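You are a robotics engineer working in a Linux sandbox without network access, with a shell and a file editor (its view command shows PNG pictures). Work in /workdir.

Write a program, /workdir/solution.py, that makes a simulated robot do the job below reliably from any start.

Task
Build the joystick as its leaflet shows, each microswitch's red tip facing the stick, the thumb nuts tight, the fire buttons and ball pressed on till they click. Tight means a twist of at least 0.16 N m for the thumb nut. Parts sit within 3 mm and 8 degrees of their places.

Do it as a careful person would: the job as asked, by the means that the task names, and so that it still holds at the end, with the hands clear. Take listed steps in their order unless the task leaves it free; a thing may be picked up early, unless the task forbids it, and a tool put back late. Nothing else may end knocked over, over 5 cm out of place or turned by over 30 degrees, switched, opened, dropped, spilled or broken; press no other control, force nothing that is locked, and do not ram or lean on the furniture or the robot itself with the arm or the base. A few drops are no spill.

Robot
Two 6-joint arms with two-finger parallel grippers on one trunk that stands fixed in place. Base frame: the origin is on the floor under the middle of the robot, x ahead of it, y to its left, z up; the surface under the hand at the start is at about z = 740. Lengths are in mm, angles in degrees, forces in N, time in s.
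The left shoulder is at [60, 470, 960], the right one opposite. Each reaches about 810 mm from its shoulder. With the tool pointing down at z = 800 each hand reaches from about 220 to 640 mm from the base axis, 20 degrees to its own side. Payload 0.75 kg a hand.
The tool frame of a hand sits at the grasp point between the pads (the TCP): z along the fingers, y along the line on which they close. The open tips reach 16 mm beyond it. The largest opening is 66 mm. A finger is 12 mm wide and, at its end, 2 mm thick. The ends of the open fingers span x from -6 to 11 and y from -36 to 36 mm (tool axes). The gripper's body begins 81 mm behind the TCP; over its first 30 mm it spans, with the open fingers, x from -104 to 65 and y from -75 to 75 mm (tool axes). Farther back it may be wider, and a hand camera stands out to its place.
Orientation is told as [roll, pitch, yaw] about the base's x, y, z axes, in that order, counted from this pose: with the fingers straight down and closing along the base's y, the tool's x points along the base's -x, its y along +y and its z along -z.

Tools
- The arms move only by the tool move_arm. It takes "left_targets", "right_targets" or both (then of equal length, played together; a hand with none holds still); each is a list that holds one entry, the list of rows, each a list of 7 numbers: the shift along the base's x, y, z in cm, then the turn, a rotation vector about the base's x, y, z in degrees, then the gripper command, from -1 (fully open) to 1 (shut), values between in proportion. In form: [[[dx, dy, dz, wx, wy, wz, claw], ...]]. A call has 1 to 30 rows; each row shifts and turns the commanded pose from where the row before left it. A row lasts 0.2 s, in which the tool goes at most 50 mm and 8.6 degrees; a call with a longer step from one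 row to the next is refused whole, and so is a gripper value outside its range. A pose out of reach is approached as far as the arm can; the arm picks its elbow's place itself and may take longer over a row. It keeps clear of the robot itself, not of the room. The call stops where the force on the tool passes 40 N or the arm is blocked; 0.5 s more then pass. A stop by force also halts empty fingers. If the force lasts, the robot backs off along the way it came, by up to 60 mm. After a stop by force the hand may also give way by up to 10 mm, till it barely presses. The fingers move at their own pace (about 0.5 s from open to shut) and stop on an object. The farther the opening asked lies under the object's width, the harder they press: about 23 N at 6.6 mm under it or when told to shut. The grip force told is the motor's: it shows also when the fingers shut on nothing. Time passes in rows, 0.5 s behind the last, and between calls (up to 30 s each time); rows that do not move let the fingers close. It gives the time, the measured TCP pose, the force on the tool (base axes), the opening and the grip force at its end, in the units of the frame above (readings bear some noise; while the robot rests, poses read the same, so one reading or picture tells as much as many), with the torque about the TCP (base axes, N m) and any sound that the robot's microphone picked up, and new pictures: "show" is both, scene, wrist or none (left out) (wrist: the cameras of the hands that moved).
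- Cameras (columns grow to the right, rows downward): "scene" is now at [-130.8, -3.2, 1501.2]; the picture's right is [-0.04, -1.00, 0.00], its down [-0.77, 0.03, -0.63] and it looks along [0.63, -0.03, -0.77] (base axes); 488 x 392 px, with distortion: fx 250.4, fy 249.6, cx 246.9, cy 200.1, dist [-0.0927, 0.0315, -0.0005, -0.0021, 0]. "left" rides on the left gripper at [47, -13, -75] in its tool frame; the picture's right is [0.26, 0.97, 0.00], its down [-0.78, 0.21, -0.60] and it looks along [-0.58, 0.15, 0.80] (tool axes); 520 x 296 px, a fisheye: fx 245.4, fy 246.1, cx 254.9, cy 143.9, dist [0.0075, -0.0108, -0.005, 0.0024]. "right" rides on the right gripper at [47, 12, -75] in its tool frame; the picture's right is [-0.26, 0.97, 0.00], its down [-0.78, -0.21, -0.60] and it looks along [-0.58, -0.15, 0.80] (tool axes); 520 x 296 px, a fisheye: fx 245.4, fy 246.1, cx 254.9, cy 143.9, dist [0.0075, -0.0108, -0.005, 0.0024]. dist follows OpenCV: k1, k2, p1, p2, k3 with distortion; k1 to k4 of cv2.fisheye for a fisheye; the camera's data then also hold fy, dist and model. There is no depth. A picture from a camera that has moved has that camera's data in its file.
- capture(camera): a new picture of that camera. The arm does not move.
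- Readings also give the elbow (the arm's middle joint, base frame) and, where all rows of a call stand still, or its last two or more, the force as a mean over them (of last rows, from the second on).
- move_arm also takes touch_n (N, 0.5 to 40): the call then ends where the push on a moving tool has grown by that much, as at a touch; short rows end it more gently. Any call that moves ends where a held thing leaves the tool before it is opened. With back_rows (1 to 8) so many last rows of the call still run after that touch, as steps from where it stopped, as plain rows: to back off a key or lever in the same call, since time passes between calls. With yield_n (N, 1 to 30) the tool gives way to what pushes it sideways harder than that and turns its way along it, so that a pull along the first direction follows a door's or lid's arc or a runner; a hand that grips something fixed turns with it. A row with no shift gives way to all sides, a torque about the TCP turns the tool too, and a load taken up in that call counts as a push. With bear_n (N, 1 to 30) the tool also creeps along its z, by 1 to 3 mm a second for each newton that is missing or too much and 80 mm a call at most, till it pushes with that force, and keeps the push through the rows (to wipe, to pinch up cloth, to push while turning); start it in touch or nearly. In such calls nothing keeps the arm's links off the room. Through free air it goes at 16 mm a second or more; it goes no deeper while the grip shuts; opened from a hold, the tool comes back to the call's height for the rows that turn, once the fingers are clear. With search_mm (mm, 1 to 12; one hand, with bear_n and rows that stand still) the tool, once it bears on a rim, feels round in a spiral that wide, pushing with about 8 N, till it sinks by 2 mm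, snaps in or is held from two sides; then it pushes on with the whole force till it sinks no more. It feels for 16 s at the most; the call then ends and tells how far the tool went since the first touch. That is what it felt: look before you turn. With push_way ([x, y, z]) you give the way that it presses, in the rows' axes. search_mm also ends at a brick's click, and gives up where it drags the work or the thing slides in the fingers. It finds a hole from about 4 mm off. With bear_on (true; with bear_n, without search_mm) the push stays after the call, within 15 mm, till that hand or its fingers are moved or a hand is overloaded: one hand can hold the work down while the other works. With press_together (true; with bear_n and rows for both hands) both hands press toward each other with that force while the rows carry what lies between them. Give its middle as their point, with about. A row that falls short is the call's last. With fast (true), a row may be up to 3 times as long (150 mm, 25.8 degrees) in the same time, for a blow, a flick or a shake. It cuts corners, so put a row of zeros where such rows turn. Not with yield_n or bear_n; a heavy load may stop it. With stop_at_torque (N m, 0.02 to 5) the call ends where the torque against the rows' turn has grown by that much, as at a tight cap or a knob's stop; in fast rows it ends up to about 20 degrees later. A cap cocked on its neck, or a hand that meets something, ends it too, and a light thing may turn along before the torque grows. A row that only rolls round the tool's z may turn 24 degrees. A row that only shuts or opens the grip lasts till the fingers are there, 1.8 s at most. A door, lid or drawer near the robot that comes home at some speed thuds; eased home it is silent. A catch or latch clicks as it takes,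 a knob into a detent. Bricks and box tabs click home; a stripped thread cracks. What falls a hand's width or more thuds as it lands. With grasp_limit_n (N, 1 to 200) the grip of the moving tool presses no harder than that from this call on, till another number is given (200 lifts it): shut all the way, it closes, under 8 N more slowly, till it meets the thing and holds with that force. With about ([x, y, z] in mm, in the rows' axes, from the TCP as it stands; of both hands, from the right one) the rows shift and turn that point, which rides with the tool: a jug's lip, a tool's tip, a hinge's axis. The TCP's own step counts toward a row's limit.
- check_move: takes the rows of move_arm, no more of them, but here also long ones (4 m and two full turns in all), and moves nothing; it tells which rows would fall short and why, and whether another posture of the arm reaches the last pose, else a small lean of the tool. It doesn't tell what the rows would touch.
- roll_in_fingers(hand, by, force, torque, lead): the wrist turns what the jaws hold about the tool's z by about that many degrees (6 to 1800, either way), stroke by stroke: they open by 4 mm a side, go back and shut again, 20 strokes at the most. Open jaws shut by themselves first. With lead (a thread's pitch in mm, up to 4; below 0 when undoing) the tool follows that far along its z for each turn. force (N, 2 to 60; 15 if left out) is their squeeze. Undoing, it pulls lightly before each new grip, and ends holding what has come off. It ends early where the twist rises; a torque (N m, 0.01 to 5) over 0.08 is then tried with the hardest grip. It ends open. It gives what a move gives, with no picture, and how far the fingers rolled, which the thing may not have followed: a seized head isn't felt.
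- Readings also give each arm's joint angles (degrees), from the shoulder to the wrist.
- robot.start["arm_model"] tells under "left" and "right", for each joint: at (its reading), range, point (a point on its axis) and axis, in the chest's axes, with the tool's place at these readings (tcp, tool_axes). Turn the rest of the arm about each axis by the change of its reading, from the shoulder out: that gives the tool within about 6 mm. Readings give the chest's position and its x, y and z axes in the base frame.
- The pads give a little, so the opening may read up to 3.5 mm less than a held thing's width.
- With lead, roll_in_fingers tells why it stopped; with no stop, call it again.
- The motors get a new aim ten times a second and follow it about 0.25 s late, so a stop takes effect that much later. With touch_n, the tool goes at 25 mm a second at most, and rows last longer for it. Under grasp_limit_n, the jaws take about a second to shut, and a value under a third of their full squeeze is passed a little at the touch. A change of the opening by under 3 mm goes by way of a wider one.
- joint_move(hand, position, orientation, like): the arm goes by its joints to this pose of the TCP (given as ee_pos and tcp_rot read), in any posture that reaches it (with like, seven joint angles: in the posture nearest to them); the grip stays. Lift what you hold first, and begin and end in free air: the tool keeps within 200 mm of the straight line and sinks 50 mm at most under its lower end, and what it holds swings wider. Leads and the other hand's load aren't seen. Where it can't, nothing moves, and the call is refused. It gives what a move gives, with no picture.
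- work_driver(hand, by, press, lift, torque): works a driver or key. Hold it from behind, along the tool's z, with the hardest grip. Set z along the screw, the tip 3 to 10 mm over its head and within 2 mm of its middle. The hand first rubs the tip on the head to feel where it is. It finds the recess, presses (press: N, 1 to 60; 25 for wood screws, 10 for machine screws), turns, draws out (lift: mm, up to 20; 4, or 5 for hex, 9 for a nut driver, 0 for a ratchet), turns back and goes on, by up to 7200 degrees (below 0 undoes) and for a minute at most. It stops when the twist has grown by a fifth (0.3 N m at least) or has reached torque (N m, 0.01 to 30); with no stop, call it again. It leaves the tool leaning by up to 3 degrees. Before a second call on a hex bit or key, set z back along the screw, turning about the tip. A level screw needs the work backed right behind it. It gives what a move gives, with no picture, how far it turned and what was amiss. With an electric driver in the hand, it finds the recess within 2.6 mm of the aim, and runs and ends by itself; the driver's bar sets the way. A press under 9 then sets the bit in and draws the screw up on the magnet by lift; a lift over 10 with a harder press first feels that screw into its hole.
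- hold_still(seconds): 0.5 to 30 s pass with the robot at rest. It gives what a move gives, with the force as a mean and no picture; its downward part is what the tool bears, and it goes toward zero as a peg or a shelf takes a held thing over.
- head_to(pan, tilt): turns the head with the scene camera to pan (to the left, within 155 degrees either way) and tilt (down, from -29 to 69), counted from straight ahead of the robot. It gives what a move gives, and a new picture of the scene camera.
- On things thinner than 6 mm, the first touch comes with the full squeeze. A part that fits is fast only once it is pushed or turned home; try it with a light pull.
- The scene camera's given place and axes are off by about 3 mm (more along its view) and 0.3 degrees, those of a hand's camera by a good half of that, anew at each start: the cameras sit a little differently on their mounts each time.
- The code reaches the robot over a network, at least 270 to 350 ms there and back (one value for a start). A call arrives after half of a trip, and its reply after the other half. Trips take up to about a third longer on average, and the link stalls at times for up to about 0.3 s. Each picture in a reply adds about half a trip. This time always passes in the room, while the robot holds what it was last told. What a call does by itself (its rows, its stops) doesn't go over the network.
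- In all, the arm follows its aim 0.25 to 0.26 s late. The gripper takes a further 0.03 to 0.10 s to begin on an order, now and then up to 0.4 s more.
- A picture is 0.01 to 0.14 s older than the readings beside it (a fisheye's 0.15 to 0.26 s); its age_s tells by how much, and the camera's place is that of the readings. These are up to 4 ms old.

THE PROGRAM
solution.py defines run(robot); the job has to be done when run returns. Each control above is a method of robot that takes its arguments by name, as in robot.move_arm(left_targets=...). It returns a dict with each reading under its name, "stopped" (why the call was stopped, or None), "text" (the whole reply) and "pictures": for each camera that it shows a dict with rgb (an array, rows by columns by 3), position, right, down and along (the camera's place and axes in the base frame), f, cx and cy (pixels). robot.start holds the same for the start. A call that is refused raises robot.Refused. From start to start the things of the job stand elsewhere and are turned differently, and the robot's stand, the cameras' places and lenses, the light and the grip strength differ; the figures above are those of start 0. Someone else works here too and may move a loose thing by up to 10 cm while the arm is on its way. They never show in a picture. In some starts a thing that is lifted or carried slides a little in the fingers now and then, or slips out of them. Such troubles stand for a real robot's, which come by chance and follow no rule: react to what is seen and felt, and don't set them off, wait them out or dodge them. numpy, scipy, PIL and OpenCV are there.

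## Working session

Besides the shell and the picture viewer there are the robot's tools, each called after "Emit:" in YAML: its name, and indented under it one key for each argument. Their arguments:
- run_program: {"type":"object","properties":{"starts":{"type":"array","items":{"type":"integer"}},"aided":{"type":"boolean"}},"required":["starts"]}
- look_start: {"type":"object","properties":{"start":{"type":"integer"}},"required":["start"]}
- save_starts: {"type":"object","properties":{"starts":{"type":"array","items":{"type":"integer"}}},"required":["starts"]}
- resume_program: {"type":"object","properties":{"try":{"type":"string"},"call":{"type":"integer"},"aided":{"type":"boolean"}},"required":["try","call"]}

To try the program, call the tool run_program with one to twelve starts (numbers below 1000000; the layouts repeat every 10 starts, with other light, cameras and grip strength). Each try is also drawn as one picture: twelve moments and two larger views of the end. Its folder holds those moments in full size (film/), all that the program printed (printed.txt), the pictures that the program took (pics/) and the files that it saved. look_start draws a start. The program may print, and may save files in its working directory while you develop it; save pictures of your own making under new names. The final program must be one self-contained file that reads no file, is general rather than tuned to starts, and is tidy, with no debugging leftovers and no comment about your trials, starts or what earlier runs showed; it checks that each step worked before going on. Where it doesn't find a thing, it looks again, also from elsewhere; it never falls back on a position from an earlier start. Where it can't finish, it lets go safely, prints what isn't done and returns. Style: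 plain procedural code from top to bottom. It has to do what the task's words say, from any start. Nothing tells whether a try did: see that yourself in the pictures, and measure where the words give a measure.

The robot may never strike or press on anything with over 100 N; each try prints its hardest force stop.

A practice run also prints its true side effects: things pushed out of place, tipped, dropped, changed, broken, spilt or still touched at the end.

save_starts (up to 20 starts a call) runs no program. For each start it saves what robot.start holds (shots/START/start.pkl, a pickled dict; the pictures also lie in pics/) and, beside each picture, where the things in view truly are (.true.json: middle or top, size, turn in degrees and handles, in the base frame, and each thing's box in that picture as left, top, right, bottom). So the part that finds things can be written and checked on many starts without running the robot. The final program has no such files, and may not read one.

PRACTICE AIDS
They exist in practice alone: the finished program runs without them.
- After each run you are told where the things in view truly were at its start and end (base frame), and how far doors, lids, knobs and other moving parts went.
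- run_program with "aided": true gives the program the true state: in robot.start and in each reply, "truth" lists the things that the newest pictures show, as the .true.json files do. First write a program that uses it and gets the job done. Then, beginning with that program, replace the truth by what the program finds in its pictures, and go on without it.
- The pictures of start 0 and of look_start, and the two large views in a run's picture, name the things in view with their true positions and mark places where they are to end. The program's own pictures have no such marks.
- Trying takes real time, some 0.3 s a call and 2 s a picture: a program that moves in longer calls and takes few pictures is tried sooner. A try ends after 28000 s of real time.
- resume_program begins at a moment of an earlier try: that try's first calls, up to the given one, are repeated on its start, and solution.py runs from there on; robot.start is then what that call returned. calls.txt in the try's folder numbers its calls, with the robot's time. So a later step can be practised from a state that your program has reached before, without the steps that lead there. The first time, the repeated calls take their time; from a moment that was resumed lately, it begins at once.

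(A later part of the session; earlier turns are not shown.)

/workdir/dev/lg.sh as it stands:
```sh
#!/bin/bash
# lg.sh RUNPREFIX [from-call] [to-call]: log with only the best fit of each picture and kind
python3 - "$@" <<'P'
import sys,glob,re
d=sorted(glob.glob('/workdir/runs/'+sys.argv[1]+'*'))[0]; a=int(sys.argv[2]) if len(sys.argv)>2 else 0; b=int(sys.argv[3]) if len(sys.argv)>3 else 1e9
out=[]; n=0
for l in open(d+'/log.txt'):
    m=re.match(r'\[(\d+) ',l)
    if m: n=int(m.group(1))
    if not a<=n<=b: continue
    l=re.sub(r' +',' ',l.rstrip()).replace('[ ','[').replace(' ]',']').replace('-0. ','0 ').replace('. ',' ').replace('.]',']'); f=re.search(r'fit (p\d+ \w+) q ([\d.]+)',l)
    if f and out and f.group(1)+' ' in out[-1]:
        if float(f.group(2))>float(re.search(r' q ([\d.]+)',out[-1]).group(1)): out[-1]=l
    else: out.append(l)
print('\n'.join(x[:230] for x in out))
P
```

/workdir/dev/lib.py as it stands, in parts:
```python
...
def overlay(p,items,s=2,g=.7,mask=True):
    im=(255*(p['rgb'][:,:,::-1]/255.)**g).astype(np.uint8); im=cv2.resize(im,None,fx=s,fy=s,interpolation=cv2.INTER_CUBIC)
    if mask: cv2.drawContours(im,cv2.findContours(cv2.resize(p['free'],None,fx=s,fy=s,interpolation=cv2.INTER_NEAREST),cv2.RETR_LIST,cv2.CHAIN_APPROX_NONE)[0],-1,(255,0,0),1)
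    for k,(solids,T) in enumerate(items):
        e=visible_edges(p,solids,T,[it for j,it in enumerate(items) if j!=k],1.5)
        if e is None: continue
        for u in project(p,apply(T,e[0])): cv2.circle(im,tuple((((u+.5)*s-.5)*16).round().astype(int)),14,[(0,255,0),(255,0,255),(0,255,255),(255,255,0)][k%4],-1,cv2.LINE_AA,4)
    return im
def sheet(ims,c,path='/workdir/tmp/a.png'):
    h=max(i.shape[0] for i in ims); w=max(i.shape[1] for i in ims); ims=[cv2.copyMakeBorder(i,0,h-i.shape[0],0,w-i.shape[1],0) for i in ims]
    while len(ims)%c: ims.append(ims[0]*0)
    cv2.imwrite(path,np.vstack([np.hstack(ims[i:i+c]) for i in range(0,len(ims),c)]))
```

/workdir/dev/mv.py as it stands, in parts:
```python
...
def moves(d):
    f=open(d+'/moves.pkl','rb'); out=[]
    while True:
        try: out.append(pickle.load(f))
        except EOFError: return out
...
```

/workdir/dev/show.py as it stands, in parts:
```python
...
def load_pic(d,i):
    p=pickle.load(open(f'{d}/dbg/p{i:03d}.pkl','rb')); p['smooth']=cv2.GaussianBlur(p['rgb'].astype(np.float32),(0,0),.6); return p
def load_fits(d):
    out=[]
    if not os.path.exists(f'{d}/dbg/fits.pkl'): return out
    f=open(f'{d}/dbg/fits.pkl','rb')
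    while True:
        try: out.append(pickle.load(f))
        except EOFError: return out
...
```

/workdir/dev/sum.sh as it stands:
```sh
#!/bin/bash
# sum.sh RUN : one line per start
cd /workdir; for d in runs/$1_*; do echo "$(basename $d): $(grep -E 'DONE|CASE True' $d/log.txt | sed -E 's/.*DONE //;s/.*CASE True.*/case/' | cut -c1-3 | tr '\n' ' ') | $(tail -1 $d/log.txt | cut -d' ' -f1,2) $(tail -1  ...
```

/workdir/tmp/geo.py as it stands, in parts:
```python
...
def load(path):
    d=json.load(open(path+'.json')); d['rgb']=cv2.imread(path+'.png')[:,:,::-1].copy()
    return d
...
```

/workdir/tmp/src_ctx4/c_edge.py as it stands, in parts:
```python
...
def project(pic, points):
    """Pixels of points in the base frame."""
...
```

```bash
cd /workdir; cp -r src tmp/src_ctx6a
dev/sum.sh 037 8; dev/lg.sh 037_start0 | grep -v "fit p" | tail -50 | cut -c1-200 | head -60
```

```text
037_start0: cas  | [183 559] Stopped, as the case is not where it was. Not done: bush, switch, shaft, gate, cover, nut, button, w
     [117 327] TROUBLE the case is not where it was @ lose_case < see_case < see_fitted < bring_home
     [160 470] TROUBLE no case is to be seen @ find < get_bearings < recover < persist
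     [171 509] TROUBLE the case is not where it was @ lose_case < see_case < see_fitted < bring_home
037_start1: cas  | [275 812] Stopped, as the case is not where it was. Not done: bush, switch, shaft, gate, cover, nut, button, w
     [178 478] TROUBLE the case is not where it was @ lose_case < see_case < see_fitted < bring_home
     [223 631] TROUBLE no case is to be seen @ find < get_bearings < recover < persist
     [264 773] TROUBLE no case is to be seen @ find < get_bearings < recover < persist
037_start2: cas bus swi swi swi swi sha gat cov nut nut but but was bal  | [798 1932] The joystick is built.
     [528 1306] TROUBLE the nut is not where it was @ take < fetch
037_start3: cas bus swi swi swi swi sha gat cov nut nut but but was bal  | [955 2305] The joystick is built.
     [161 391] TROUBLE the switch has slid in the fingers @ see_held < look_down < enter < put_in
     [368 923] TROUBLE the shaft does not go in @ enter < put_in
     [886 2153] TROUBLE the washer has slid in the fingers @ see_held < look_down < put_in
037_start4:  | [91 238] The right hand is not clear: the right arm was stopped on its way.
     [36 107] TROUBLE the button is not where it was @ take < shift < clear_away < bring_case < persist
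     [85 223] TROUBLE the right arm was stopped on its way @ travel < lay_down < shift < bring_case < persist
     [87 228] TROUBLE the right arm was stopped on its way @ travel < park < survey < get_bearings < recover < persist
037_start5: cas bus swi swi swi swi sha gat cov nut nut but but was bal  | [800 1945] The joystick is built.
037_start6: cas bus swi swi swi swi sha gat cov nut nut but but was bal  | [776 1946] The joystick is built.
     [37 106] TROUBLE the button is not where it was @ take < shift < clear_away < bring_case < persist
     [350 911] TROUBLE the cover has slipped out of the fingers @ check_grip < look_down < put_in
037_start7:  | [67 183] The left hand is not clear: the left arm was stopped on its way.
     [59 163] TROUBLE the left arm was stopped on its way @ travel < lay_down < shift < bring_case < persist
     [61 169] TROUBLE the left arm was stopped on its way @ travel < park < survey < get_bearings < recover < persist
     [63 173] TROUBLE the left arm was stopped on its way @ travel < park < survey < get_bearings < recover < persist
037_start8: cas bus swi swi swi swi sha gat cov nut nut but but  | [792 1993] Stopped, as the washer has slid in the fingers. Not done: washer, ball.
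     [725 1824] TROUBLE the washer has slid in the fingers @ see_held < look_down < put_in
     [746 1877] TROUBLE the washer has slid in the fingers @ see_held < look_down < put_in
     [765 1924] TROUBLE the washer has slid in the fingers @ see_held < look_down < put_in
037_start9: cas bus swi swi swi swi sha gat cov nut nut but but was bal  | [899 2182] The joystick is built.
     [35 104] TROUBLE the switch is not where it was @ take < shift < clear_away < bring_case < persist
     [166 431] TROUBLE the switch has slid in the fingers @ see_held < look_down < put_in
     [212 543] TROUBLE the switch has slid in the fingers @ see_held < look_down < enter < put_in
     [791 1931] TROUBLE the washer has slid in the fingers @ see_held < look_down < put_in
     [811 1982] TROUBLE the washer has slid in the fingers @ see_held < look_down < put_in
     [832 2036] TROUBLE the washer has slid in the fingers @ see_held < look_down < put_in
[64 183] SURVEY
[69 200] examine left bush [505.2 49 740 0 180] [507.2 39.4 740 0 179.9] [([506.0, 42.0, 746.0], 173.0, 0)]
[69 200] TAKE left bush cost 0.8 tilt 16 at [507.2 39.4 740 0 -45.1] q [-44 -21 42 0 53 2] to [455 75 740 0 0]
[73 210] settle [-1.2 -0.9 -0.4] -> [0.6 -0.3 0.3] 1
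[76 215] settle [-1.8 1.8 -1.7] -> [2 -2.7 3.4] 2
[78 219] taken, width 18.30 force [5.6, -5.2, -6.6]
[78 219] LAY [455 75 740 0 0]
[83 230] SURVEY
[87 241] examine left bush [453.2 82 740 0 180] [454.9 73.5 740 0 180] [([453.0, 75.0, 746.0], -134.0, 0)]
[87 241] TAKE left bush cost 0.2 tilt 0 at [454.9 73.5 740 0 180] q [-45 -23 47 0 67 135]
[92 255] settle [1.6 -1.4 2.3] -> [0.3 -0.2 0.2] 1
[93 256] settle [0.3 -0.2 1.1] -> [0.3 -0.2 1.1] 0
[95 260] taken, width 18.40 force [-0.6, 1.1, -7.1]
[95 260] CHECKPOINT put_bush_95
[97 266] ENTER bush left [-18 0 8.5 0 119] err [-1 -0.9 22] in hand [3.9 0.5 25.2] q [-66 -35 62 0 63 85]
[100 270] lined [-1.5 -0.4 10] 1
[101 272] at [-0.7 0.2 4.6] F [2 0 8]
[101 272] rub 1.20
[102 279] at [-1.1 -0.1 4.6] F [-1 5 6]
[102 279] rub 1.20
[103 285] at [-1.6 -0.3 4.5] F [1 -4 8]
[108 292] lined [-2.7 -0.6 12.3] 3
[109 295] at [0.5 0 4.4] F [-3 8 8]
[109 295] rub 1.60
[110 301] at [0.4 0 4.3] F [-4 8 5]
[110 301] rub 1.60
[111 308] at [0.7 0.1 1.6] F [-1 3 3]
[111 308] IN [0.7 0.1 1.6]
[114 318] CHECKPOINT home_bush_114
[117 327] TROUBLE the case is not where it was @ lose_case < see_case < see_fitted < bring_home < build_in < persist
[117 327] SURVEY
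[121 343] examine left case [252.6 27 740 0 90.1] None [([270.0, 91.0, 878.0], 122.0, 1)]
[123 352] examine left case [331.7 533.9 740 0 180] None [([316.0, 595.0, 884.0], 122.0, 12)]
[127 366] examine left case [359 21.3 740 0 56.9] None [([411.0, 43.0, 883.0], 47.0, 12)]
[129 372] examine left case [325.4 45.6 740 0 130.3] None [([374.0, 71.0, 884.0], 47.0, 11)]
[139 407] examine left case [527.6 52.9 740 0 160.3] None [([550.0, 94.0, 889.0], 47.0, 22)]
[140 411] CALL move_arm {} stopped in row 6 (left hand): the force on the tool passed its limit at 40 N (the readings |
[147 435] examine right case [609.4 -102.9 740 0 87.5] None [([534.0, 112.0, 777.0], 85.0, 7)]
[160 470] TROUBLE no case is to be seen @ find < get_bearings < recover < persist
[160 470] SURVEY
[164 482] examine left case [252.6 27.7 740 0 90.1] None [([534.0, 112.0, 777.0], 85.0, 7)]
[166 489] examine left case [538.2 121.8 740 0 90] [534.2 104.5 740 0 85.2] [([534.0, 112.0, 777.0], 85.0, 7)]
[166 489] SURVEY
[168 496] CHECKPOINT home_bush_168
[171 509] TROUBLE the case is not where it was @ lose_case < see_case < see_fitted < bring_home < build_in < persist
[171 509] SURVEY
[176 528] examine left case [541.5 118.9 740 0 90.8] [534.2 104.5 740 0 85.2] [([534.0, 112.0, 777.0], 85.0, 7)]
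[176 528] SURVEY
[178 535] CHECKPOINT home_bush_178
[183 559] END ['bush']
```

View /workdir/runs/037_start0/film.png

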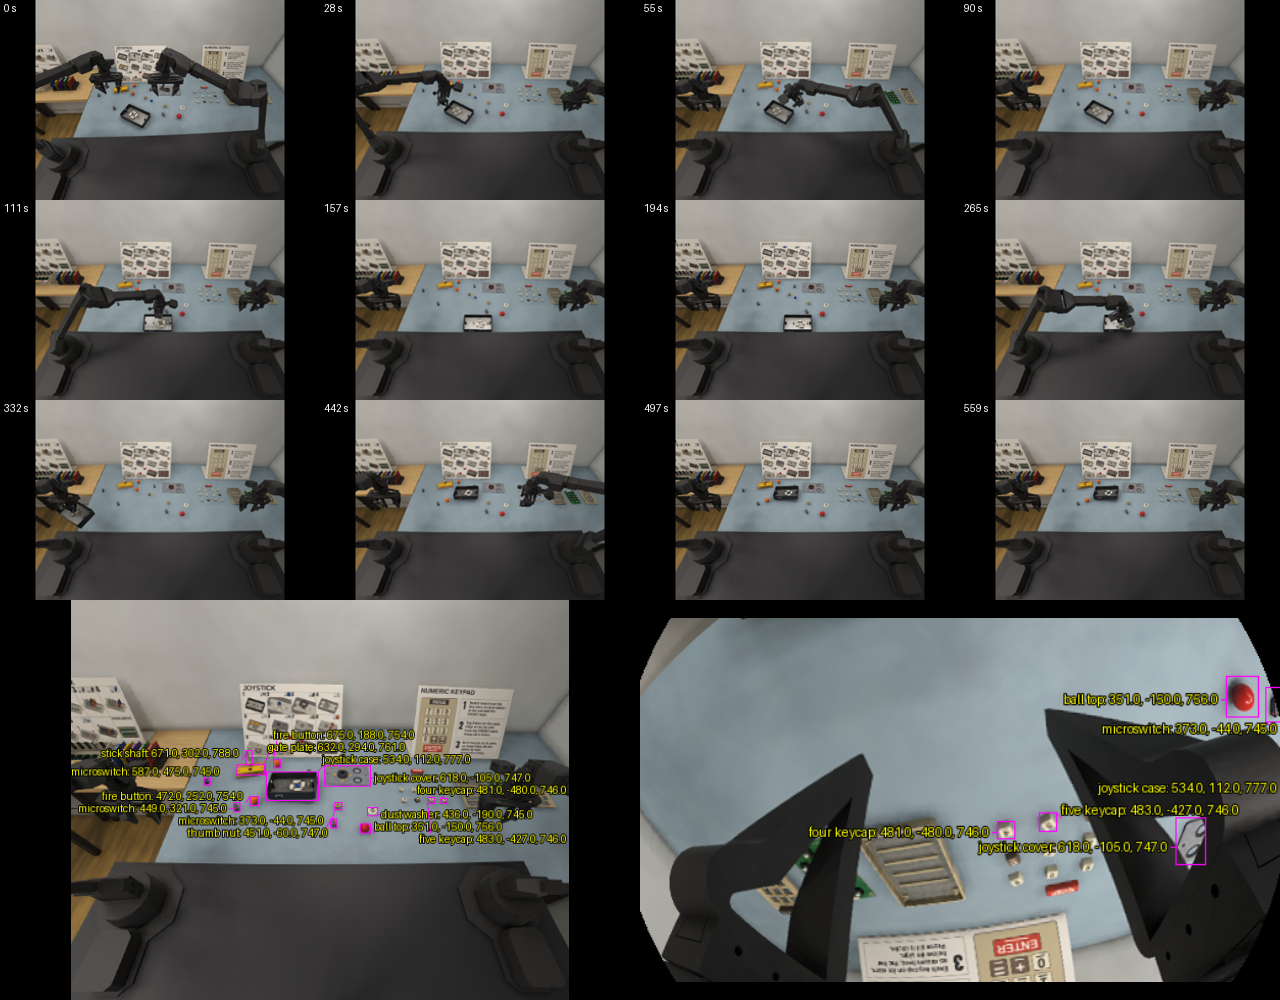

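```bash
cd /workdir; for s in 0 1 2 3 5 6 8 9; do echo "== $s"; awk '/ENTER bush/,/DONE bush|TROUBLE/' runs/037_start$s/log.txt | grep -v "fit p" | sed -E 's/ +/ /g' | grep -E "ENTER|IN |FITTED|TAMP|rub|TROUBLE" | cut -c1-170 | awk '{ if ($3=="rub") r=r" "$4; else {if (r) print "   rubs" r; r=""; print}}' | head -12; done; python3 - <<'P'
import pickle,glob
for s in (0,1,2,3,5,6,8,9):
    d='/workdir/runs/037_start%d'%s
    c=pickle.load(open(sorted(glob.glob(d+'/cp_home_bush*'))[0],'rb')); h=c['now']['unchecked']['hand']; r=c['now']['reply']
    print(s,h,r[h+'_gripper_width'],r[h+'_grip_force'],r[h+'_contact_force'],33*(1-c['arms'][h]['claw']),c['now']['unchecked']['height'])
P
```

```text
== 0
[97 266] ENTER bush left [-18. 0. 8.5 0. 119. ] err [-1. -0.9 22. ] in hand [ 3.9 0.5 25.2] q [-66. -35. 62. 0. 63. 85.]
   rubs 1.20 1.20 1.60 1.60
[111 308] IN [0.7 0.1 1.6]
[117 327] TROUBLE the case is not where it was @ lose_case < see_case < see_fitted < bring_home < build_in < persist
== 1
[168 448] ENTER bush left [-18. 0. 8.5 0. -61. ] err [ 1.9 0.3 23.1] in hand [ 3.9 0.1 24.9] q [-66. -32. 57. -0. 65. 85.]
   rubs 1.20
[172 460] IN [-1.1 -0.4 -0. ]
[178 478] TROUBLE the case is not where it was @ lose_case < see_case < see_fitted < bring_home < build_in < persist
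== 2
[133 352] ENTER bush left [-18. 0. 8.5 0. -61. ] err [ 0.9 1.1 23.2] in hand [ 4.4 0.3 25.3] q [-66. -32. 57. 0. 65. 84.]
   rubs 1.20
[138 365] IN [-0.1 -0.5 2.5]
[143 372] FITTED bush [ -2.6 -2. 5.9 -14.7 14.7 -0. ] true [0.5 0.9 7.5] yaw 10 tilt 15 case [274.0, -34.0] -90.00
[143 372] TAMP
[155 395] FITTED bush [ 0.4 -0.2 -1.6 -0.1 0.9 -0. ] true [-0.9 0.5 5.5] yaw 11 tilt 0 case [274.0, -34.0] -90.00
== 3
[97 258] ENTER bush left [-18. 0. 8.5 0. 29. ] err [-1.1 -1.7 17.9] in hand [ 3.2 0.4 26. ] q [-65. -31. 55. -0. 66. -5.]
   rubs 1.20
[103 273] IN [-0. -0. 2.6]
[108 280] FITTED bush [ -2.3 -1.2 4.6 -12.6 15.1 -0. ] true [0.2 0.3 7.5] yaw 17 tilt 16 case [285.0, -28.0] -89.00
[108 280] TAMP
[120 303] FITTED bush [ 0.8 -0.1 -1.6 -0.9 1.7 0. ] true [ 1. -0.2 5.5] yaw 18 tilt 0 case [285.0, -28.0] -89.00
== 5
[99 274] ENTER bush left [-18. 0. 8.5 0. 29. ] err [ 0.2 0.6 23.1] in hand [ 3.7 0.3 23.8] q [-66. -32. 57. -0. 65. -17.]
[102 279] IN [ 0.1 -0.9 3. ]
[107 286] FITTED bush [ -1.6 -1.6 3.2 -17.6 17.4 0. ] true [0.9 0.2 8.5] yaw -61 tilt 23 case [275.0, -32.0] -78.00
[107 286] TAMP
[118 310] FITTED bush [ 0.1 -0.6 -0.6 -0.2 0.5 0. ] true [ 0.3 -0.6 5.5] yaw -61 tilt 0 case [275.0, -32.0] -78.00
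== 6
[109 304] ENTER bush right [-18. 0. 8.5 0. 29. ] err [ 1.9 0.8 20.7] in hand [ 1.9 -0.5 26. ] q [ 64. -38. 69. -0. 60. 125.]
   rubs 1.20
[113 315] IN [ 0.8 -0.1 -0.4]
[118 328] FITTED bush [ 0.9 0. -2. 0.6 1.9 -0. ] true [0.3 0.6 5.5] yaw -100 tilt 0 case [269.0, -40.0] -91.00
== 8
[98 275] ENTER bush left [-18. 0. 8.5 0. 29. ] err [-0.3 -3. 19.6] in hand [ 2.7 0.7 24.6] q [-67. -29. 52. -0. 67. -19.]
   rubs 1.20 1.20
[106 298] IN [ 0.7 -0.4 3.1]
[111 305] FITTED bush [ -1.6 -1.9 3.6 -18.2 11.1 0. ] true [ 0.4 -0.3 8.5] yaw 114 tilt 19 case [280.0, -40.0] -77.00
[111 305] TAMP
[122 328] FITTED bush [ 0.6 -0.1 -1.8 -0.4 0.6 0. ] true [ 0.4 -0.3 5.5] yaw 115 tilt 0 case [280.0, -40.0] -77.00
== 9
[142 377] ENTER bush right [-18. 0. 8.5 0. 29. ] err [ 0.9 -1.4 20.2] in hand [ 1.5 0.1 27.5] q [ 64. -38. 69. 0. 59. 124.]
   rubs 1.20
[149 392] IN [0.9 0.2 1.5]
[154 399] FITTED bush [ 0.1 -0. -1.3 0.8 1.8 0. ] true [-0.3 -0.6 5.5] yaw -136 tilt 0 case [277.0, -35.0] -89.00
0 left 20.0 0.0 [-0.3, -1.1, -14.8] 30.4 1.631212320208789
1 left 19.6 0.0 [3.8, -7.7, -12.8] 30.8 -0.02723514315813702
2 left 30.5 0.0 [-1.0, 3.2, -7.0] 30.4 2.4684626940681937
3 left 30.3 0.1 [-0.6, 1.3, -7.3] 30.6 2.6046021773070933
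5 left 30.8 0.0 [-0.6, 3.1, -7.4] 30.8 2.9692000627485626
6 right 30.5 0.0 [-0.3, -0.4, -6.3] 30.3 -0.3536243765270193
8 left 30.7 0.2 [-0.7, 2.3, -6.5] 30.6 3.1405133041124316
9 right 30.4 0.0 [-1.0, -1.4, -7.7] 30.5 1.5499304343610802
```

```bash
cd /workdir; for s in 4 7; do dev/lg.sh 037_start$s | grep -v "fit p" | grep -E "DRAG|dragged|TAKE|taken|CALL|LAY|CASE|TROUBLE" | cut -c1-190 | tail -22; done; python3 - <<'P'
import pickle,glob,numpy as np
np.set_printoptions(suppress=True,precision=1,linewidth=200)
for s in (0,1,2,3,4,5,6,7,8,9):
    f=open('/workdir/runs/037_start%d/moves.pkl'%s,'rb'); print('--',s); k=0
    try:
        while True:
            m=pickle.load(f)
            if m['held']=='case' and (k<7 if s in (4,7) else k<0): k+=1; print(m['n'],m['h'],m['ok'],m['q0'],'->',m['q'],'cmd',m['cs'][-1],m['f'],m['k'])
    except EOFError: pass
P
grep -h "TAKE.* case" runs/037_*/log.txt | sed -E 's/ +/ /g' | cut -c1-170
```

```text
[49 136] taken, width 32.90 force [6.7, 6.7, -7.4]
[49 136] LAY [335 -255 740 0 0]
[54 150] CASE False [550.1 -65.3 740 0 -111.3] [([549.0, -72.0, 765.0], -112.0, 0)]
[56 153] DRAG right [550.1 -65.3 740 0 -111.3] [477.3 -107.3 740 0 -111.3]
[56 153] TAKE right case cost 0.8 tilt 16 at [550.1 -65.3 740 0 -111.3] q [41 -23 46 9 53 148] to [477.3 -107.3 740 0 -111.3]
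[64 169] taken, width 2.90 force [-9.2, -7.6, 3.3]
[69 183] dragged
[69 183] CASE False None [([477.0, -111.0, 765.0], -111.0, 0)]
[75 201] TAKE right case cost 2.1 tilt 8 at [479.2 -106.6 740 0 -109.9] q [35 -23 43 5 63 -37] to [276.3 -44.6 740 0 -102]
[83 217] taken, width 2.80 force [12.0, 7.7, -9.1]
[83 217] LAY [276.3 -44.6 740 0 -102]
[84 220] CALL move_arm {} stopped in row 7 (right hand): the arm was blocked; the commanded pose is now the measured |
[85 223] CALL move_arm {} stopped in row 12 (right hand): the arm was blocked; the commanded pose is now the measure |
[85 223] TROUBLE the right arm was stopped on its way @ travel < lay_down < shift < bring_case < persist
[86 225] CALL move_arm {} stopped in row 6 (right hand): the force on the tool passed its limit at 40 N (the reading |
[87 228] CALL move_arm {} stopped in row 14 (right hand): the force on the tool passed its limit at 40 N (the readin |
[87 228] TROUBLE the right arm was stopped on its way @ travel < park < survey < get_bearings < recover < persist
[88 230] CALL move_arm {} stopped in row 6 (right hand): the force on the tool passed its limit at 40 N (the reading |
[89 233] CALL move_arm {} stopped in row 9 (right hand): the force on the tool passed its limit at 40 N (the reading |
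[89 233] LAY [290 -135 740 0 -80]
[90 235] CALL move_arm {} stopped in row 6 (right hand): the force on the tool passed its limit at 40 N (the reading |
[91 238] CALL move_arm {} stopped in row 10 (right hand): the force on the tool passed its limit at 40 N (the readin |
[31 94] DRAG left [576.6 146.7 740 0 173] [530.6 185.2 740 0 173]
[31 94] TAKE left case cost 0.4 tilt 8 at [576.6 146.7 740 0 173] q [-28 -22 42 3 63 -22] to [530.6 185.2 740 0 173]
[38 109] taken, width 2.90 force [-8.8, 4.2, 5.3]
[42 120] dragged
[42 120] CASE False None [([534.0, 183.0, 765.0], 173.0, 0)]
[48 138] TAKE left case cost 2.1 tilt 0 at [533.3 183.4 740 0 173.5] q [-36 -20 37 0 73 150] to [280 -33 740 0 -90]
[57 159] taken, width 3.00 force [20.0, -15.7, -16.3]
[57 159] LAY [280 -33 740 0 -90]
[58 160] CALL move_arm {} stopped in row 3 (left hand): the force on the tool passed its limit at 40 N (the readings |
[59 163] CALL move_arm {} stopped in row 10 (left hand): the force on the tool passed its limit at 40 N (the reading |
[59 163] TROUBLE the left arm was stopped on its way @ travel < lay_down < shift < bring_case < persist
[60 165] CALL move_arm {} stopped in row 7 (left hand): the force on the tool passed its limit at 40 N (the readings |
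[61 169] CALL move_arm {} stopped in row 14 (left hand): the force on the tool passed its limit at 40 N (the reading |
[61 169] TROUBLE the left arm was stopped on its way @ travel < park < survey < get_bearings < recover < persist
[62 171] CALL move_arm {} stopped in row 7 (left hand): the force on the tool passed its limit at 40 N (the readings |
[63 173] CALL move_arm {} stopped in row 6 (left hand): the force on the tool passed its limit at 40 N (the readings |
[63 173] TROUBLE the left arm was stopped on its way @ travel < park < survey < get_bearings < recover < persist
[64 175] CALL move_arm {} stopped in row 5 (left hand): the force on the tool passed its limit at 40 N (the readings |
[65 178] CALL move_arm {} stopped in row 6 (left hand): the force on the tool passed its limit at 40 N (the readings |
[65 178] LAY [530 180 740 0 0]
[66 180] CALL move_arm {} stopped in row 8 (left hand): the force on the tool passed its limit at 40 N (the readings |
[67 183] CALL move_arm {} stopped in row 11 (left hand): the force on the tool passed its limit at 40 N (the reading |
-- 0
-- 1
-- 2
-- 3
-- 4
66 right True [ 39.9 -23.9  46.9  11.3  54.7 146. ] -> [ 41.7 -38.9  77.1  13.7  39.5 143.5] cmd [ 41.9 -41.7  77.6  13.8  39.  144.5] [14.5, 11.5, -6.9] {'pace': 0.12}
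67 right True [ 41.7 -38.9  77.1  13.7  39.5 143.5] -> [ 41.6 -38.9  77.1  13.9  39.3 143. ] cmd [ 41.5 -40.2  76.8  14.   39.3 143.7] [-3.3, -0.7, -2.1] {}
68 right True [ 41.6 -38.9  77.1  13.9  39.3 143. ] -> [ 41.6 -38.9  77.1  13.8  39.4 143.3] cmd [ 41.5 -40.2  76.8  14.   39.3 143.7] [-0.5, -0.1, 0.2] {}
83 right True [ 33.5 -23.2  44.3   7.4  64.  -38.7] -> [ 33.5 -23.5  44.2   7.1  66.  -38.5] cmd [ 33.4 -27.9  42.8   7.   66.8 -38. ] [12.0, 7.7, -9.1] {'pace': 0.15}
84 right False [ 33.5 -23.5  44.2   7.1  66.  -38.5] -> [ 33.6 -23.6  43.2   6.3  71.4 -37.5] cmd [ 54.7 -43.   77.9   6.1  48.2 -25.9] [0.0, 0.1, -2.2] {'pace': 0.6}
85 right False [ 33.6 -23.6  43.2   6.3  71.4 -37.5] -> [ 33.5 -23.8  39.9   5.9  77.2 -36.8] cmd [ 54.7 -43.   77.9   6.1  48.2 -25.9] [7.5, 4.4, -2.6] {'pace': 0.25}
86 right False [ 33.5 -23.8  39.9   5.9  77.2 -36.8] -> [ 33.1 -23.7  39.6   5.5  80.1 -35.5] cmd [  -7.1 -103.8  127.2    1.7   65.9   -6.3] [-15.9, -10.1, -4.1] {'pace': 0.6}
-- 5
-- 6
-- 7
39 left True [-29.2 -21.5  41.    5.7  62.8 -22.1] -> [-27.8 -33.8  65.5   6.   49.8 -21.9] cmd [-27.5 -36.2  65.3   6.   50.5 -20.7] [10.0, -6.0, -5.6] {'pace': 0.12}
40 left True [-27.8 -33.8  65.5   6.   49.8 -21.9] -> [-27.7 -33.8  65.6   6.   49.8 -21.8] cmd [-27.6 -34.9  65.1   5.9  49.9 -21.2] [8.4, -5.0, 3.5] {}
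41 left True [-27.7 -33.8  65.6   6.   49.8 -21.8] -> [-27.7 -33.8  65.6   6.2  49.7 -22.1] cmd [-27.6 -34.9  65.1   5.9  49.9 -21.2] [2.9, -1.0, 0.4] {}
57 left True [-36.9 -18.9  36.1   1.9  73.2 151.4] -> [-37.  -19.   35.8   1.9  74.9 151.5] cmd [-36.9 -24.1  35.4   1.9  75.3 151.8] [20.0, -15.7, -16.3] {'pace': 0.15}
58 left False [-37.  -19.   35.8   1.9  74.9 151.5] -> [-36.9 -19.   35.9   1.8  75.  151.6] cmd [-62.6 -21.3  34.4   2.1  74.9  29.5] [5.9, -3.5, -2.3] {'pace': 0.6}
59 left False [-36.9 -19.   35.9   1.8  75.  151.6] -> [-36.9 -19.1  35.1   1.5  76.2 152.3] cmd [-62.6 -21.3  34.4   2.1  74.9  29.5] [7.8, -5.5, -2.5] {'pace': 0.25}
60 left False [-36.9 -19.1  35.1   1.5  76.2 152.3] -> [-36.8 -19.2  33.4   1.2  80.4 151.6] cmd [   4.8 -103.3  126.5    2.1   64.2    6.7] [8.3, -5.4, -2.3] {'pace': 0.6}
-- 8
-- 9
[32 90] TAKE left case cost 4.8 tilt 0 at [ 365.4 150.5 740. 0. -120.5] q [ -48. -51. 100. -0. 41. -107.] to [272. 18. 740. 0. 90.]
[83 218] TAKE right case cost 0.9 tilt 16 at [565.4 -69.4 740. 0. -91.9] q [ 37. -21. 42. 14. 60. 123.] to [ 482.2 -117.4 740. 0. -91.9]
[102 265] TAKE right case cost 1.0 tilt 8 at [ 481. -119. 740. 0. -91.8] q [ 34. -21. 40. 7. 67. 123.] to [280. -33. 740. 0. -90.]
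[48 126] TAKE left case cost 1.9 tilt 9 at [563.3 81.2 740. 0. 23. ] q [-33. -22. 42. -6. 62. -54.] to [468.8 97.9 740. 0. 23. ]
[85 220] TAKE left case cost 0.9 tilt 8 at [475.7 96.6 740. 0. 23.5] q [-43. -36. 70. 9. 53. 108.] to [280. -33. 740. 0. -90.]
[31 83] TAKE right case cost 0.3 tilt 0 at [361.3 -28.6 740. 0. 123.1] q [ 58. -38. 74. 0. 54. 115.] to [280. -33. 740. 0. -90.]
[56 153] TAKE right case cost 0.8 tilt 16 at [ 550.1 -65.3 740. 0. -111.3] q [ 41. -23. 46. 9. 53. 148.] to [ 477.3 -107.3 740. 0. -111.3]
[75 201] TAKE right case cost 2.1 tilt 8 at [ 479.2 -106.6 740. 0. -109.9] q [ 35. -23. 43. 5. 63. -37.] to [ 276.3 -44.6 740. 0. -102. ]
[52 140] TAKE left case cost 1.9 tilt 0 at [474.4 160. 740. 0. 92.2] q [ -40. -40. 77. -0. 53. -133.] to [275.7 -32.6 740. 0. -78. ]
[40 110] TAKE right case cost 5.8 tilt 33 at [616.1 -88.6 740. 0. 28.9] q [ 33. -18. 40. -18. 38. 18.] to [ 501.8 -154.6 740. 0. 28.9]
[58 158] TAKE right case cost 1.4 tilt 8 at [ 514.9 -149.6 740. 0. 16.1] q [ 41. -25. 48. -4. 60. 27.] to [272. -33. 740. 0. -90.]
[31 94] TAKE left case cost 0.4 tilt 8 at [576.6 146.7 740. 0. 173. ] q [-28. -22. 42. 3. 63. -22.] to [530.6 185.2 740. 0. 173. ]
[48 138] TAKE left case cost 2.1 tilt 0 at [533.3 183.4 740. 0. 173.5] q [-36. -20. 37. 0. 73. 150.] to [280. -33. 740. 0. -90.]
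[31 88] TAKE left case cost 2.5 tilt 8 at [430.8 136. 740. 0. 14.1] q [-41. -44. 86. 9. 44. -61.] to [275.7 -44.6 740. 0. -78. ]
[38 108] TAKE left case cost 1.6 tilt 24 at [584.2 61.5 740. 0. 178.7] q [-39. -21. 43. 19. 50. 132.] to [454.2 84.4 740. 0. 178.7]
[92 248] TAKE left case cost 2.5 tilt 9 at [ 457.6 89.5 740. 0. -179.9] q [-42. -28. 54. 7. 70. -45.] to [280. -33. 740. 0. -90.]
```

```bash
cd /workdir; for s in 3 8 9 2; do awk '/put_washer/{c=5} c>0{print; c--}' runs/037_start$s/log.txt | grep "fit p.*washer" | sed -E 's/ +/ /g' | cut -c1-150; echo; done; grep -B3 "switch has slid" runs/037_start[39]/log.txt | sed -E 's/ +/ /g' | cut -c1-170
```

```text
[886 2153] fit p152 washer q 0.37 [279.4 -34.2 840.2 0.7 -6.7] moved [ 0.1 0.2 -0.3 -0.3 0. -0. ]
[886 2153] fit p152 washer q 0.37 [277.8 -34.5 842. 4.4 -6.7] moved [-1.5 -0.4 1.5 0. -4.9 -0. ]
[910 2211] fit p157 washer q 0.40 [277.6 -33.3 841. 0.4 -6.5] moved [-0.7 0.1 0.1 -0. -0.3 0. ]
[910 2211] fit p157 washer q 0.56 [277.5 -33.6 843.7 5.1 -6.6] moved [-0.8 -0.2 2.8 0.3 -5.2 -0. ]

[725 1824] fit p140 washer q 0.32 [258.7 -32.3 840.9 0.6 14.3] moved [ 0. -0.2 0.3 0.2 0.2 -0. ]
[725 1824] fit p140 washer q 0.32 [258.3 -32.4 842. 1.9 14.3] moved [-0.4 -0.1 1.4 -0.3 1.6 0. ]
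[746 1877] fit p145 washer q 0.28 [261.2 -33.2 839.9 0.5 13.6] moved [ 0.4 -0.1 0.3 0.2 -0. -0. ]
[746 1877] fit p145 washer q 0.40 [260.9 -33. 843.1 6.1 13.7] moved [ 0.1 0.1 3.5 -1.2 -6.3 -0. ]
[765 1924] fit p150 washer q 0.31 [257.4 -33.3 839.2 0.7 14. ] moved [ 0. -0.1 0.4 0.2 -0.1 -0. ]
[765 1924] fit p150 washer q 0.34 [257. -33.3 840.2 1.5 14. ] moved [-0.4 0. 1.4 0.2 1. 0. ]
[786 1975] fit p155 washer q 0.27 [258.1 -33.4 839.6 0.3 14.2] moved [-0.3 -0.3 0.2 0. 0. -0. ]
[786 1975] fit p155 washer q 0.34 [255. -33.5 848.1 12.5 14.3] moved [-3.3 0.4 8.7 1. 12.8 0. ]

[791 1931] fit p157 washer q 0.30 [280.5 -27.6 842.3 0.6 -8.7] moved [ 0.1 -0.2 0.2 0.3 0.1 0. ]
[791 1931] fit p157 washer q 0.36 [279.9 -26.7 844. 3.9 -8.7] moved [-0.6 0.6 1.9 3.3 1.5 -0. ]
[811 1982] fit p162 washer q 0.31 [280.7 -29.8 840.5 0.6 -8.7] moved [-0.2 -0.3 0.4 0.3 0.1 -0. ]
[811 1982] fit p162 washer q 0.38 [279.8 -29.2 842.5 2.4 -8.7] moved [-1.1 0.1 2.3 -0.3 2.2 0. ]
[832 2036] fit p167 washer q 0.43 [279.8 -28.2 840.7 0.7 -8.5] moved [-0.3 -0.2 0.2 0. -0.4 -0. ]
[832 2036] fit p167 washer q 0.40 [279. -27.5 842.9 2.5 -8.4] moved [-1.1 0.4 2.3 2.3 1.4 -0. ]
[852 2088] fit p172 washer q 0.35 [281.5 -30. 839.1 0.4 -8.6] moved [ 0.4 -0.2 0.3 -0. -0.4 -0. ]
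[852 2088] fit p172 washer q 0.49 [281.3 -29.7 842. 5.7 -8.5] moved [ 0.2 0.2 3.2 -0.8 -5.7 -0. ]

[755 1846] fit p147 washer q 0.47 [261.5 -28. 837.5 0.5 0.2] moved [-1.2 -0. 0.2 0.1 0. -0. ]
[755 1846] fit p147 washer q 0.71 [261.2 -27.7 842. 6.5 0.2] moved [-1.5 0.3 4.7 0.3 -6.9 -0. ]

runs/037_start3/log.txt-[159 388] ENTER switch left [-38.5 -6. 20.1 0. 180. ] err [ 0.6 -2.6 16.6] in hand [ 6.7 0.3 18.5] q [-66. -36. 65. -0. 61. 113.]
runs/037_start3/log.txt-[161 391] fit p48 switch q 0.42 [279.9 5.9 772.4 0.4 90.7] moved [-0.5 0.3 0.1 0.1 0.1 -0.3]
runs/037_start3/log.txt-[161 391] fit p48 switch q 0.46 [282.5 6.1 774.2 8.6 88.8] moved [ 0. -2.6 1.8 -6.8 4.6 -1.9]
runs/037_start3/log.txt:[161 391] TROUBLE the switch has slid in the fingers @ see_held < look_down < enter < put_in < build_in < persist
--
runs/037_start9/log.txt-[164 424] CHECKPOINT put_switch_164
runs/037_start9/log.txt-[166 431] fit p51 switch q 0.49 [283.6 -39.9 784.5 0.4 -89.8] moved [ 0.1 -0.8 0.1 -0. -0. -0.7]
runs/037_start9/log.txt-[166 431] fit p51 switch q 0.46 [283.4 -39.9 784.4 1.5 -90.1] moved [ 0.2 -1. 0. -1.4 0.2 -1. ]
runs/037_start9/log.txt:[166 431] TROUBLE the switch has slid in the fingers @ see_held < look_down < put_in < build_in < persist
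--
runs/037_start9/log.txt-[210 540] ENTER switch left [ 2.5 6. 20.1 0. 0. ] err [-3. 0.4 18.9] in hand [ 6.9 0.1 19.9] q [-66. -27. 46. -0. 71. -66.]
runs/037_start9/log.txt-[212 543] fit p63 switch q 0.47 [283.6 -42.2 773.4 1.1 -88.9] moved [-0. -0.1 -0.2 -0. 0. 0.1]
runs/037_start9/log.txt-[212 543] fit p63 switch q 0.49 [283.9 -41.9 772.5 0.5 -89.1] moved [-0.3 0.3 -0.9 0.1 1.5 -0.3]
runs/037_start9/log.txt:[212 543] TROUBLE the switch has slid in the fingers @ see_held < look_down < enter < put_in < build_in < persist
```

```bash
cd /workdir/dev; python3 show.py 037_start8 140 145 -both -s 2.5 -c 2 -r 130,90,390,296; cp ../tmp/a.png ../tmp/b.png; python3 show.py 037_start9 51 63 -both -s 2.5 -c 2 -r 130,90,390,296
```

```text
(no output)
```

View /workdir/tmp/b.png

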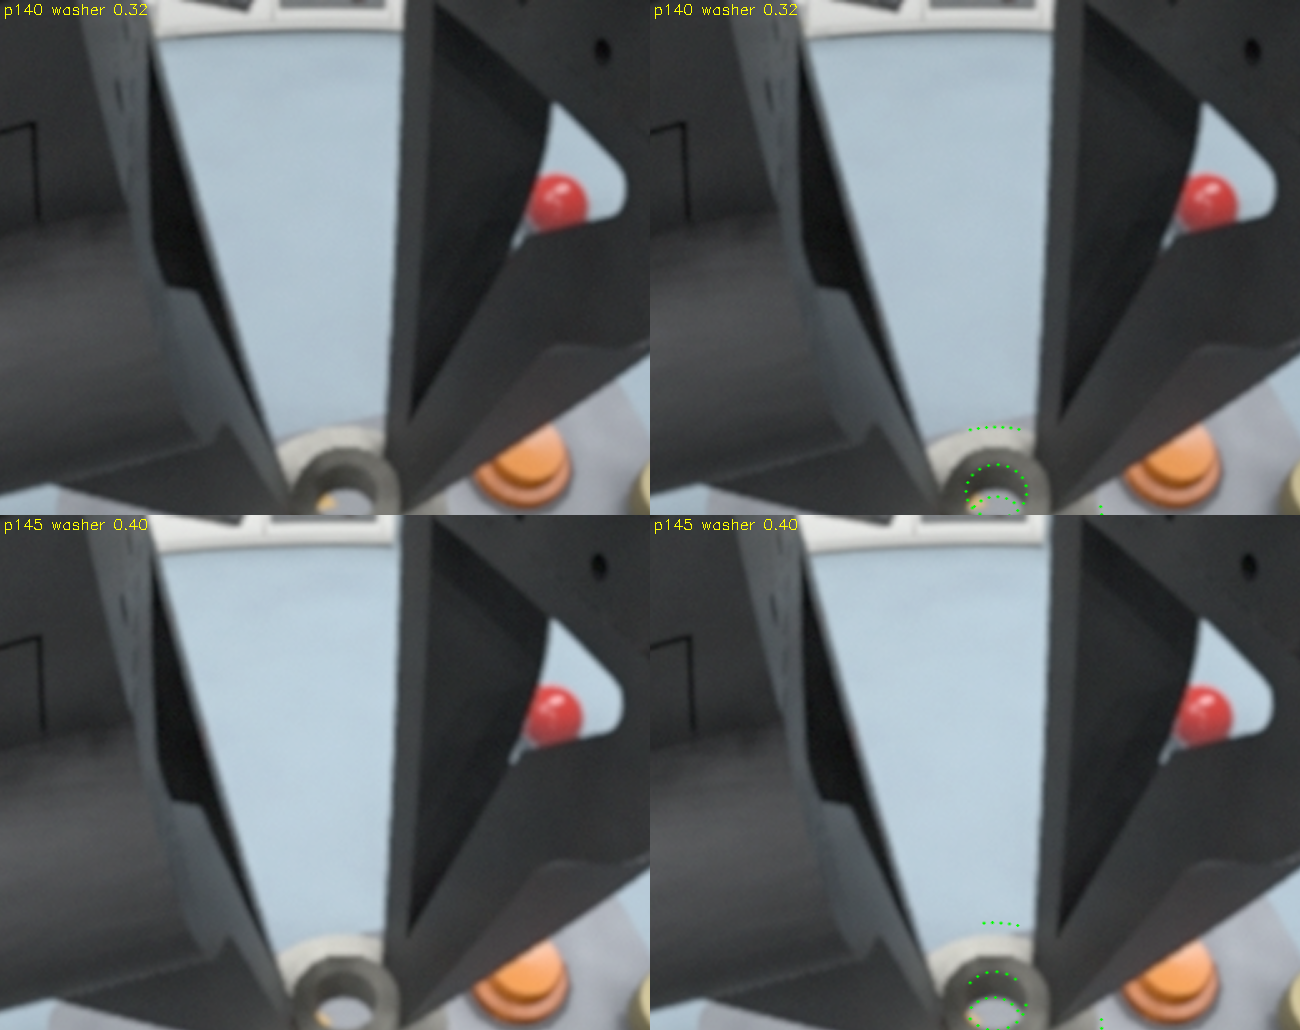

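View /workdir/tmp/a.png

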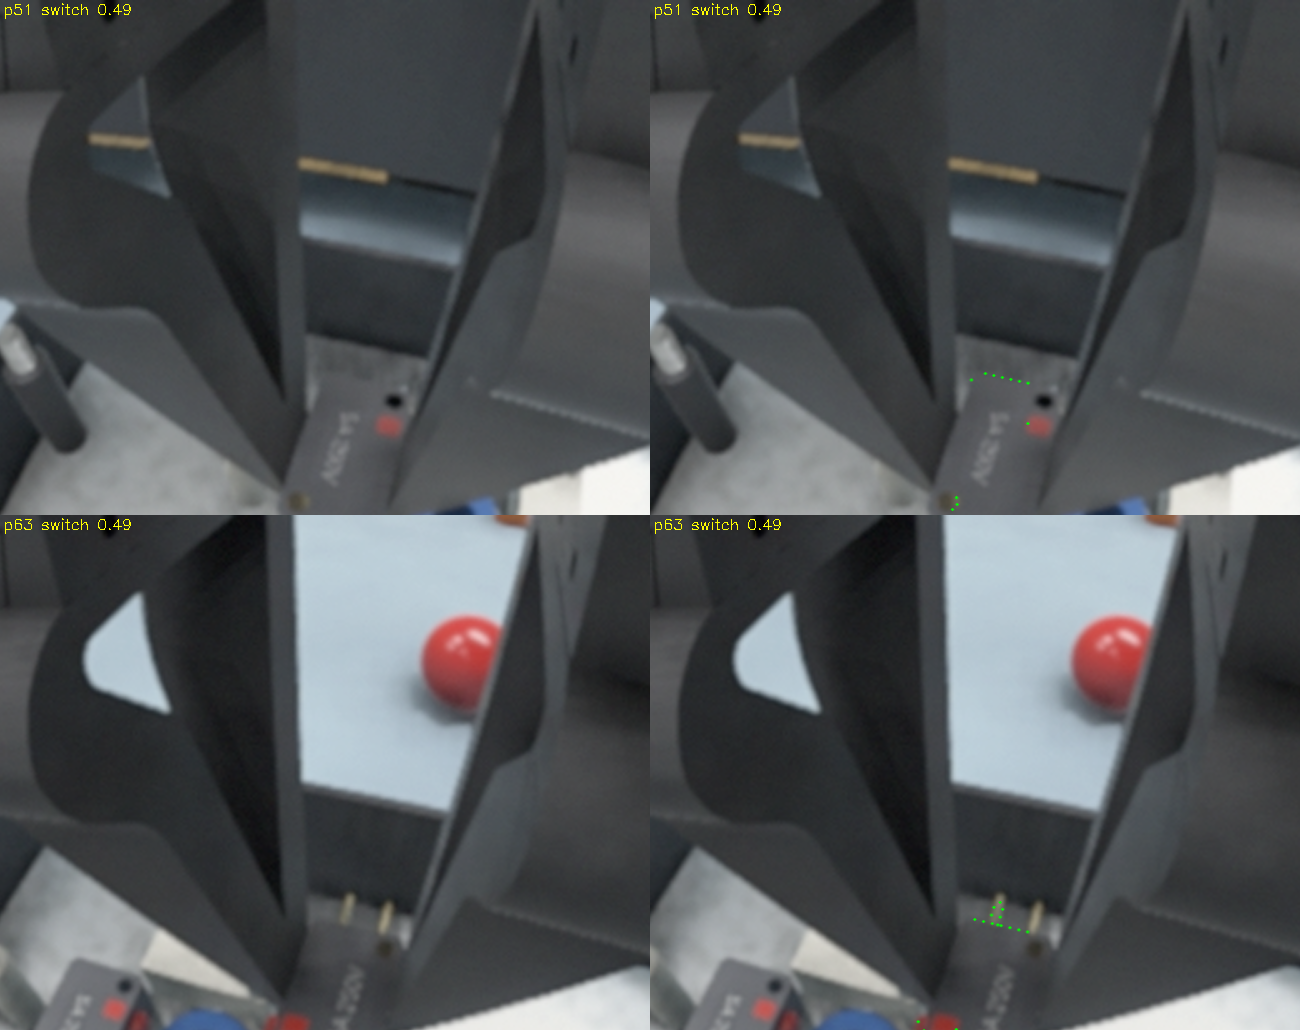

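```bash
cd /workdir/dev; cat > held.py <<'P'
"""held.py KIND RUNGLOB [n]: crops of the held part in all runs with the fits"""
from show import *
kind=sys.argv[1]; ims=[]; s=3
for d in sorted(glob.glob('/workdir/runs/'+sys.argv[2]+'*')):
    F=load_fits(d); k=0
    for i in sorted({f['id'] for f in F if f['kind']==kind and len(f['a'])==3}):
        p=load_pic(d,i); fs=[f for f in F if f['id']==i and f['kind']==kind]
        if k>=int(sys.argv[3]) and max(f['q'] for f in fs)>float(sys.argv[4]): continue
        k+=1
        u=project(p,fs[0]['T'][:3,3]).round().astype(int); w=int(sys.argv[5]) if len(sys.argv)>5 else 50
        im=overlay(p,[(fs[0]['solids'],fs[0]['T'])],s,mask=False)
        im=cv2.copyMakeBorder(im,300,300,300,300,0)[300+(u[1]-w)*s:300+(u[1]+w)*s,300+(u[0]-w)*s:300+(u[0]+w)*s][::-1,::-1].copy()
        cv2.putText(im,'%s p%d '%(d.split('start')[1],i)+' '.join('%.2f'%f['q'] for f in fs),(3,14),0,.5,(0,255,255),1); ims.append(im)
sheet(ims[:20],5)
P
python3 held.py washer 037 2 0 48
```

```text
(no output)
```

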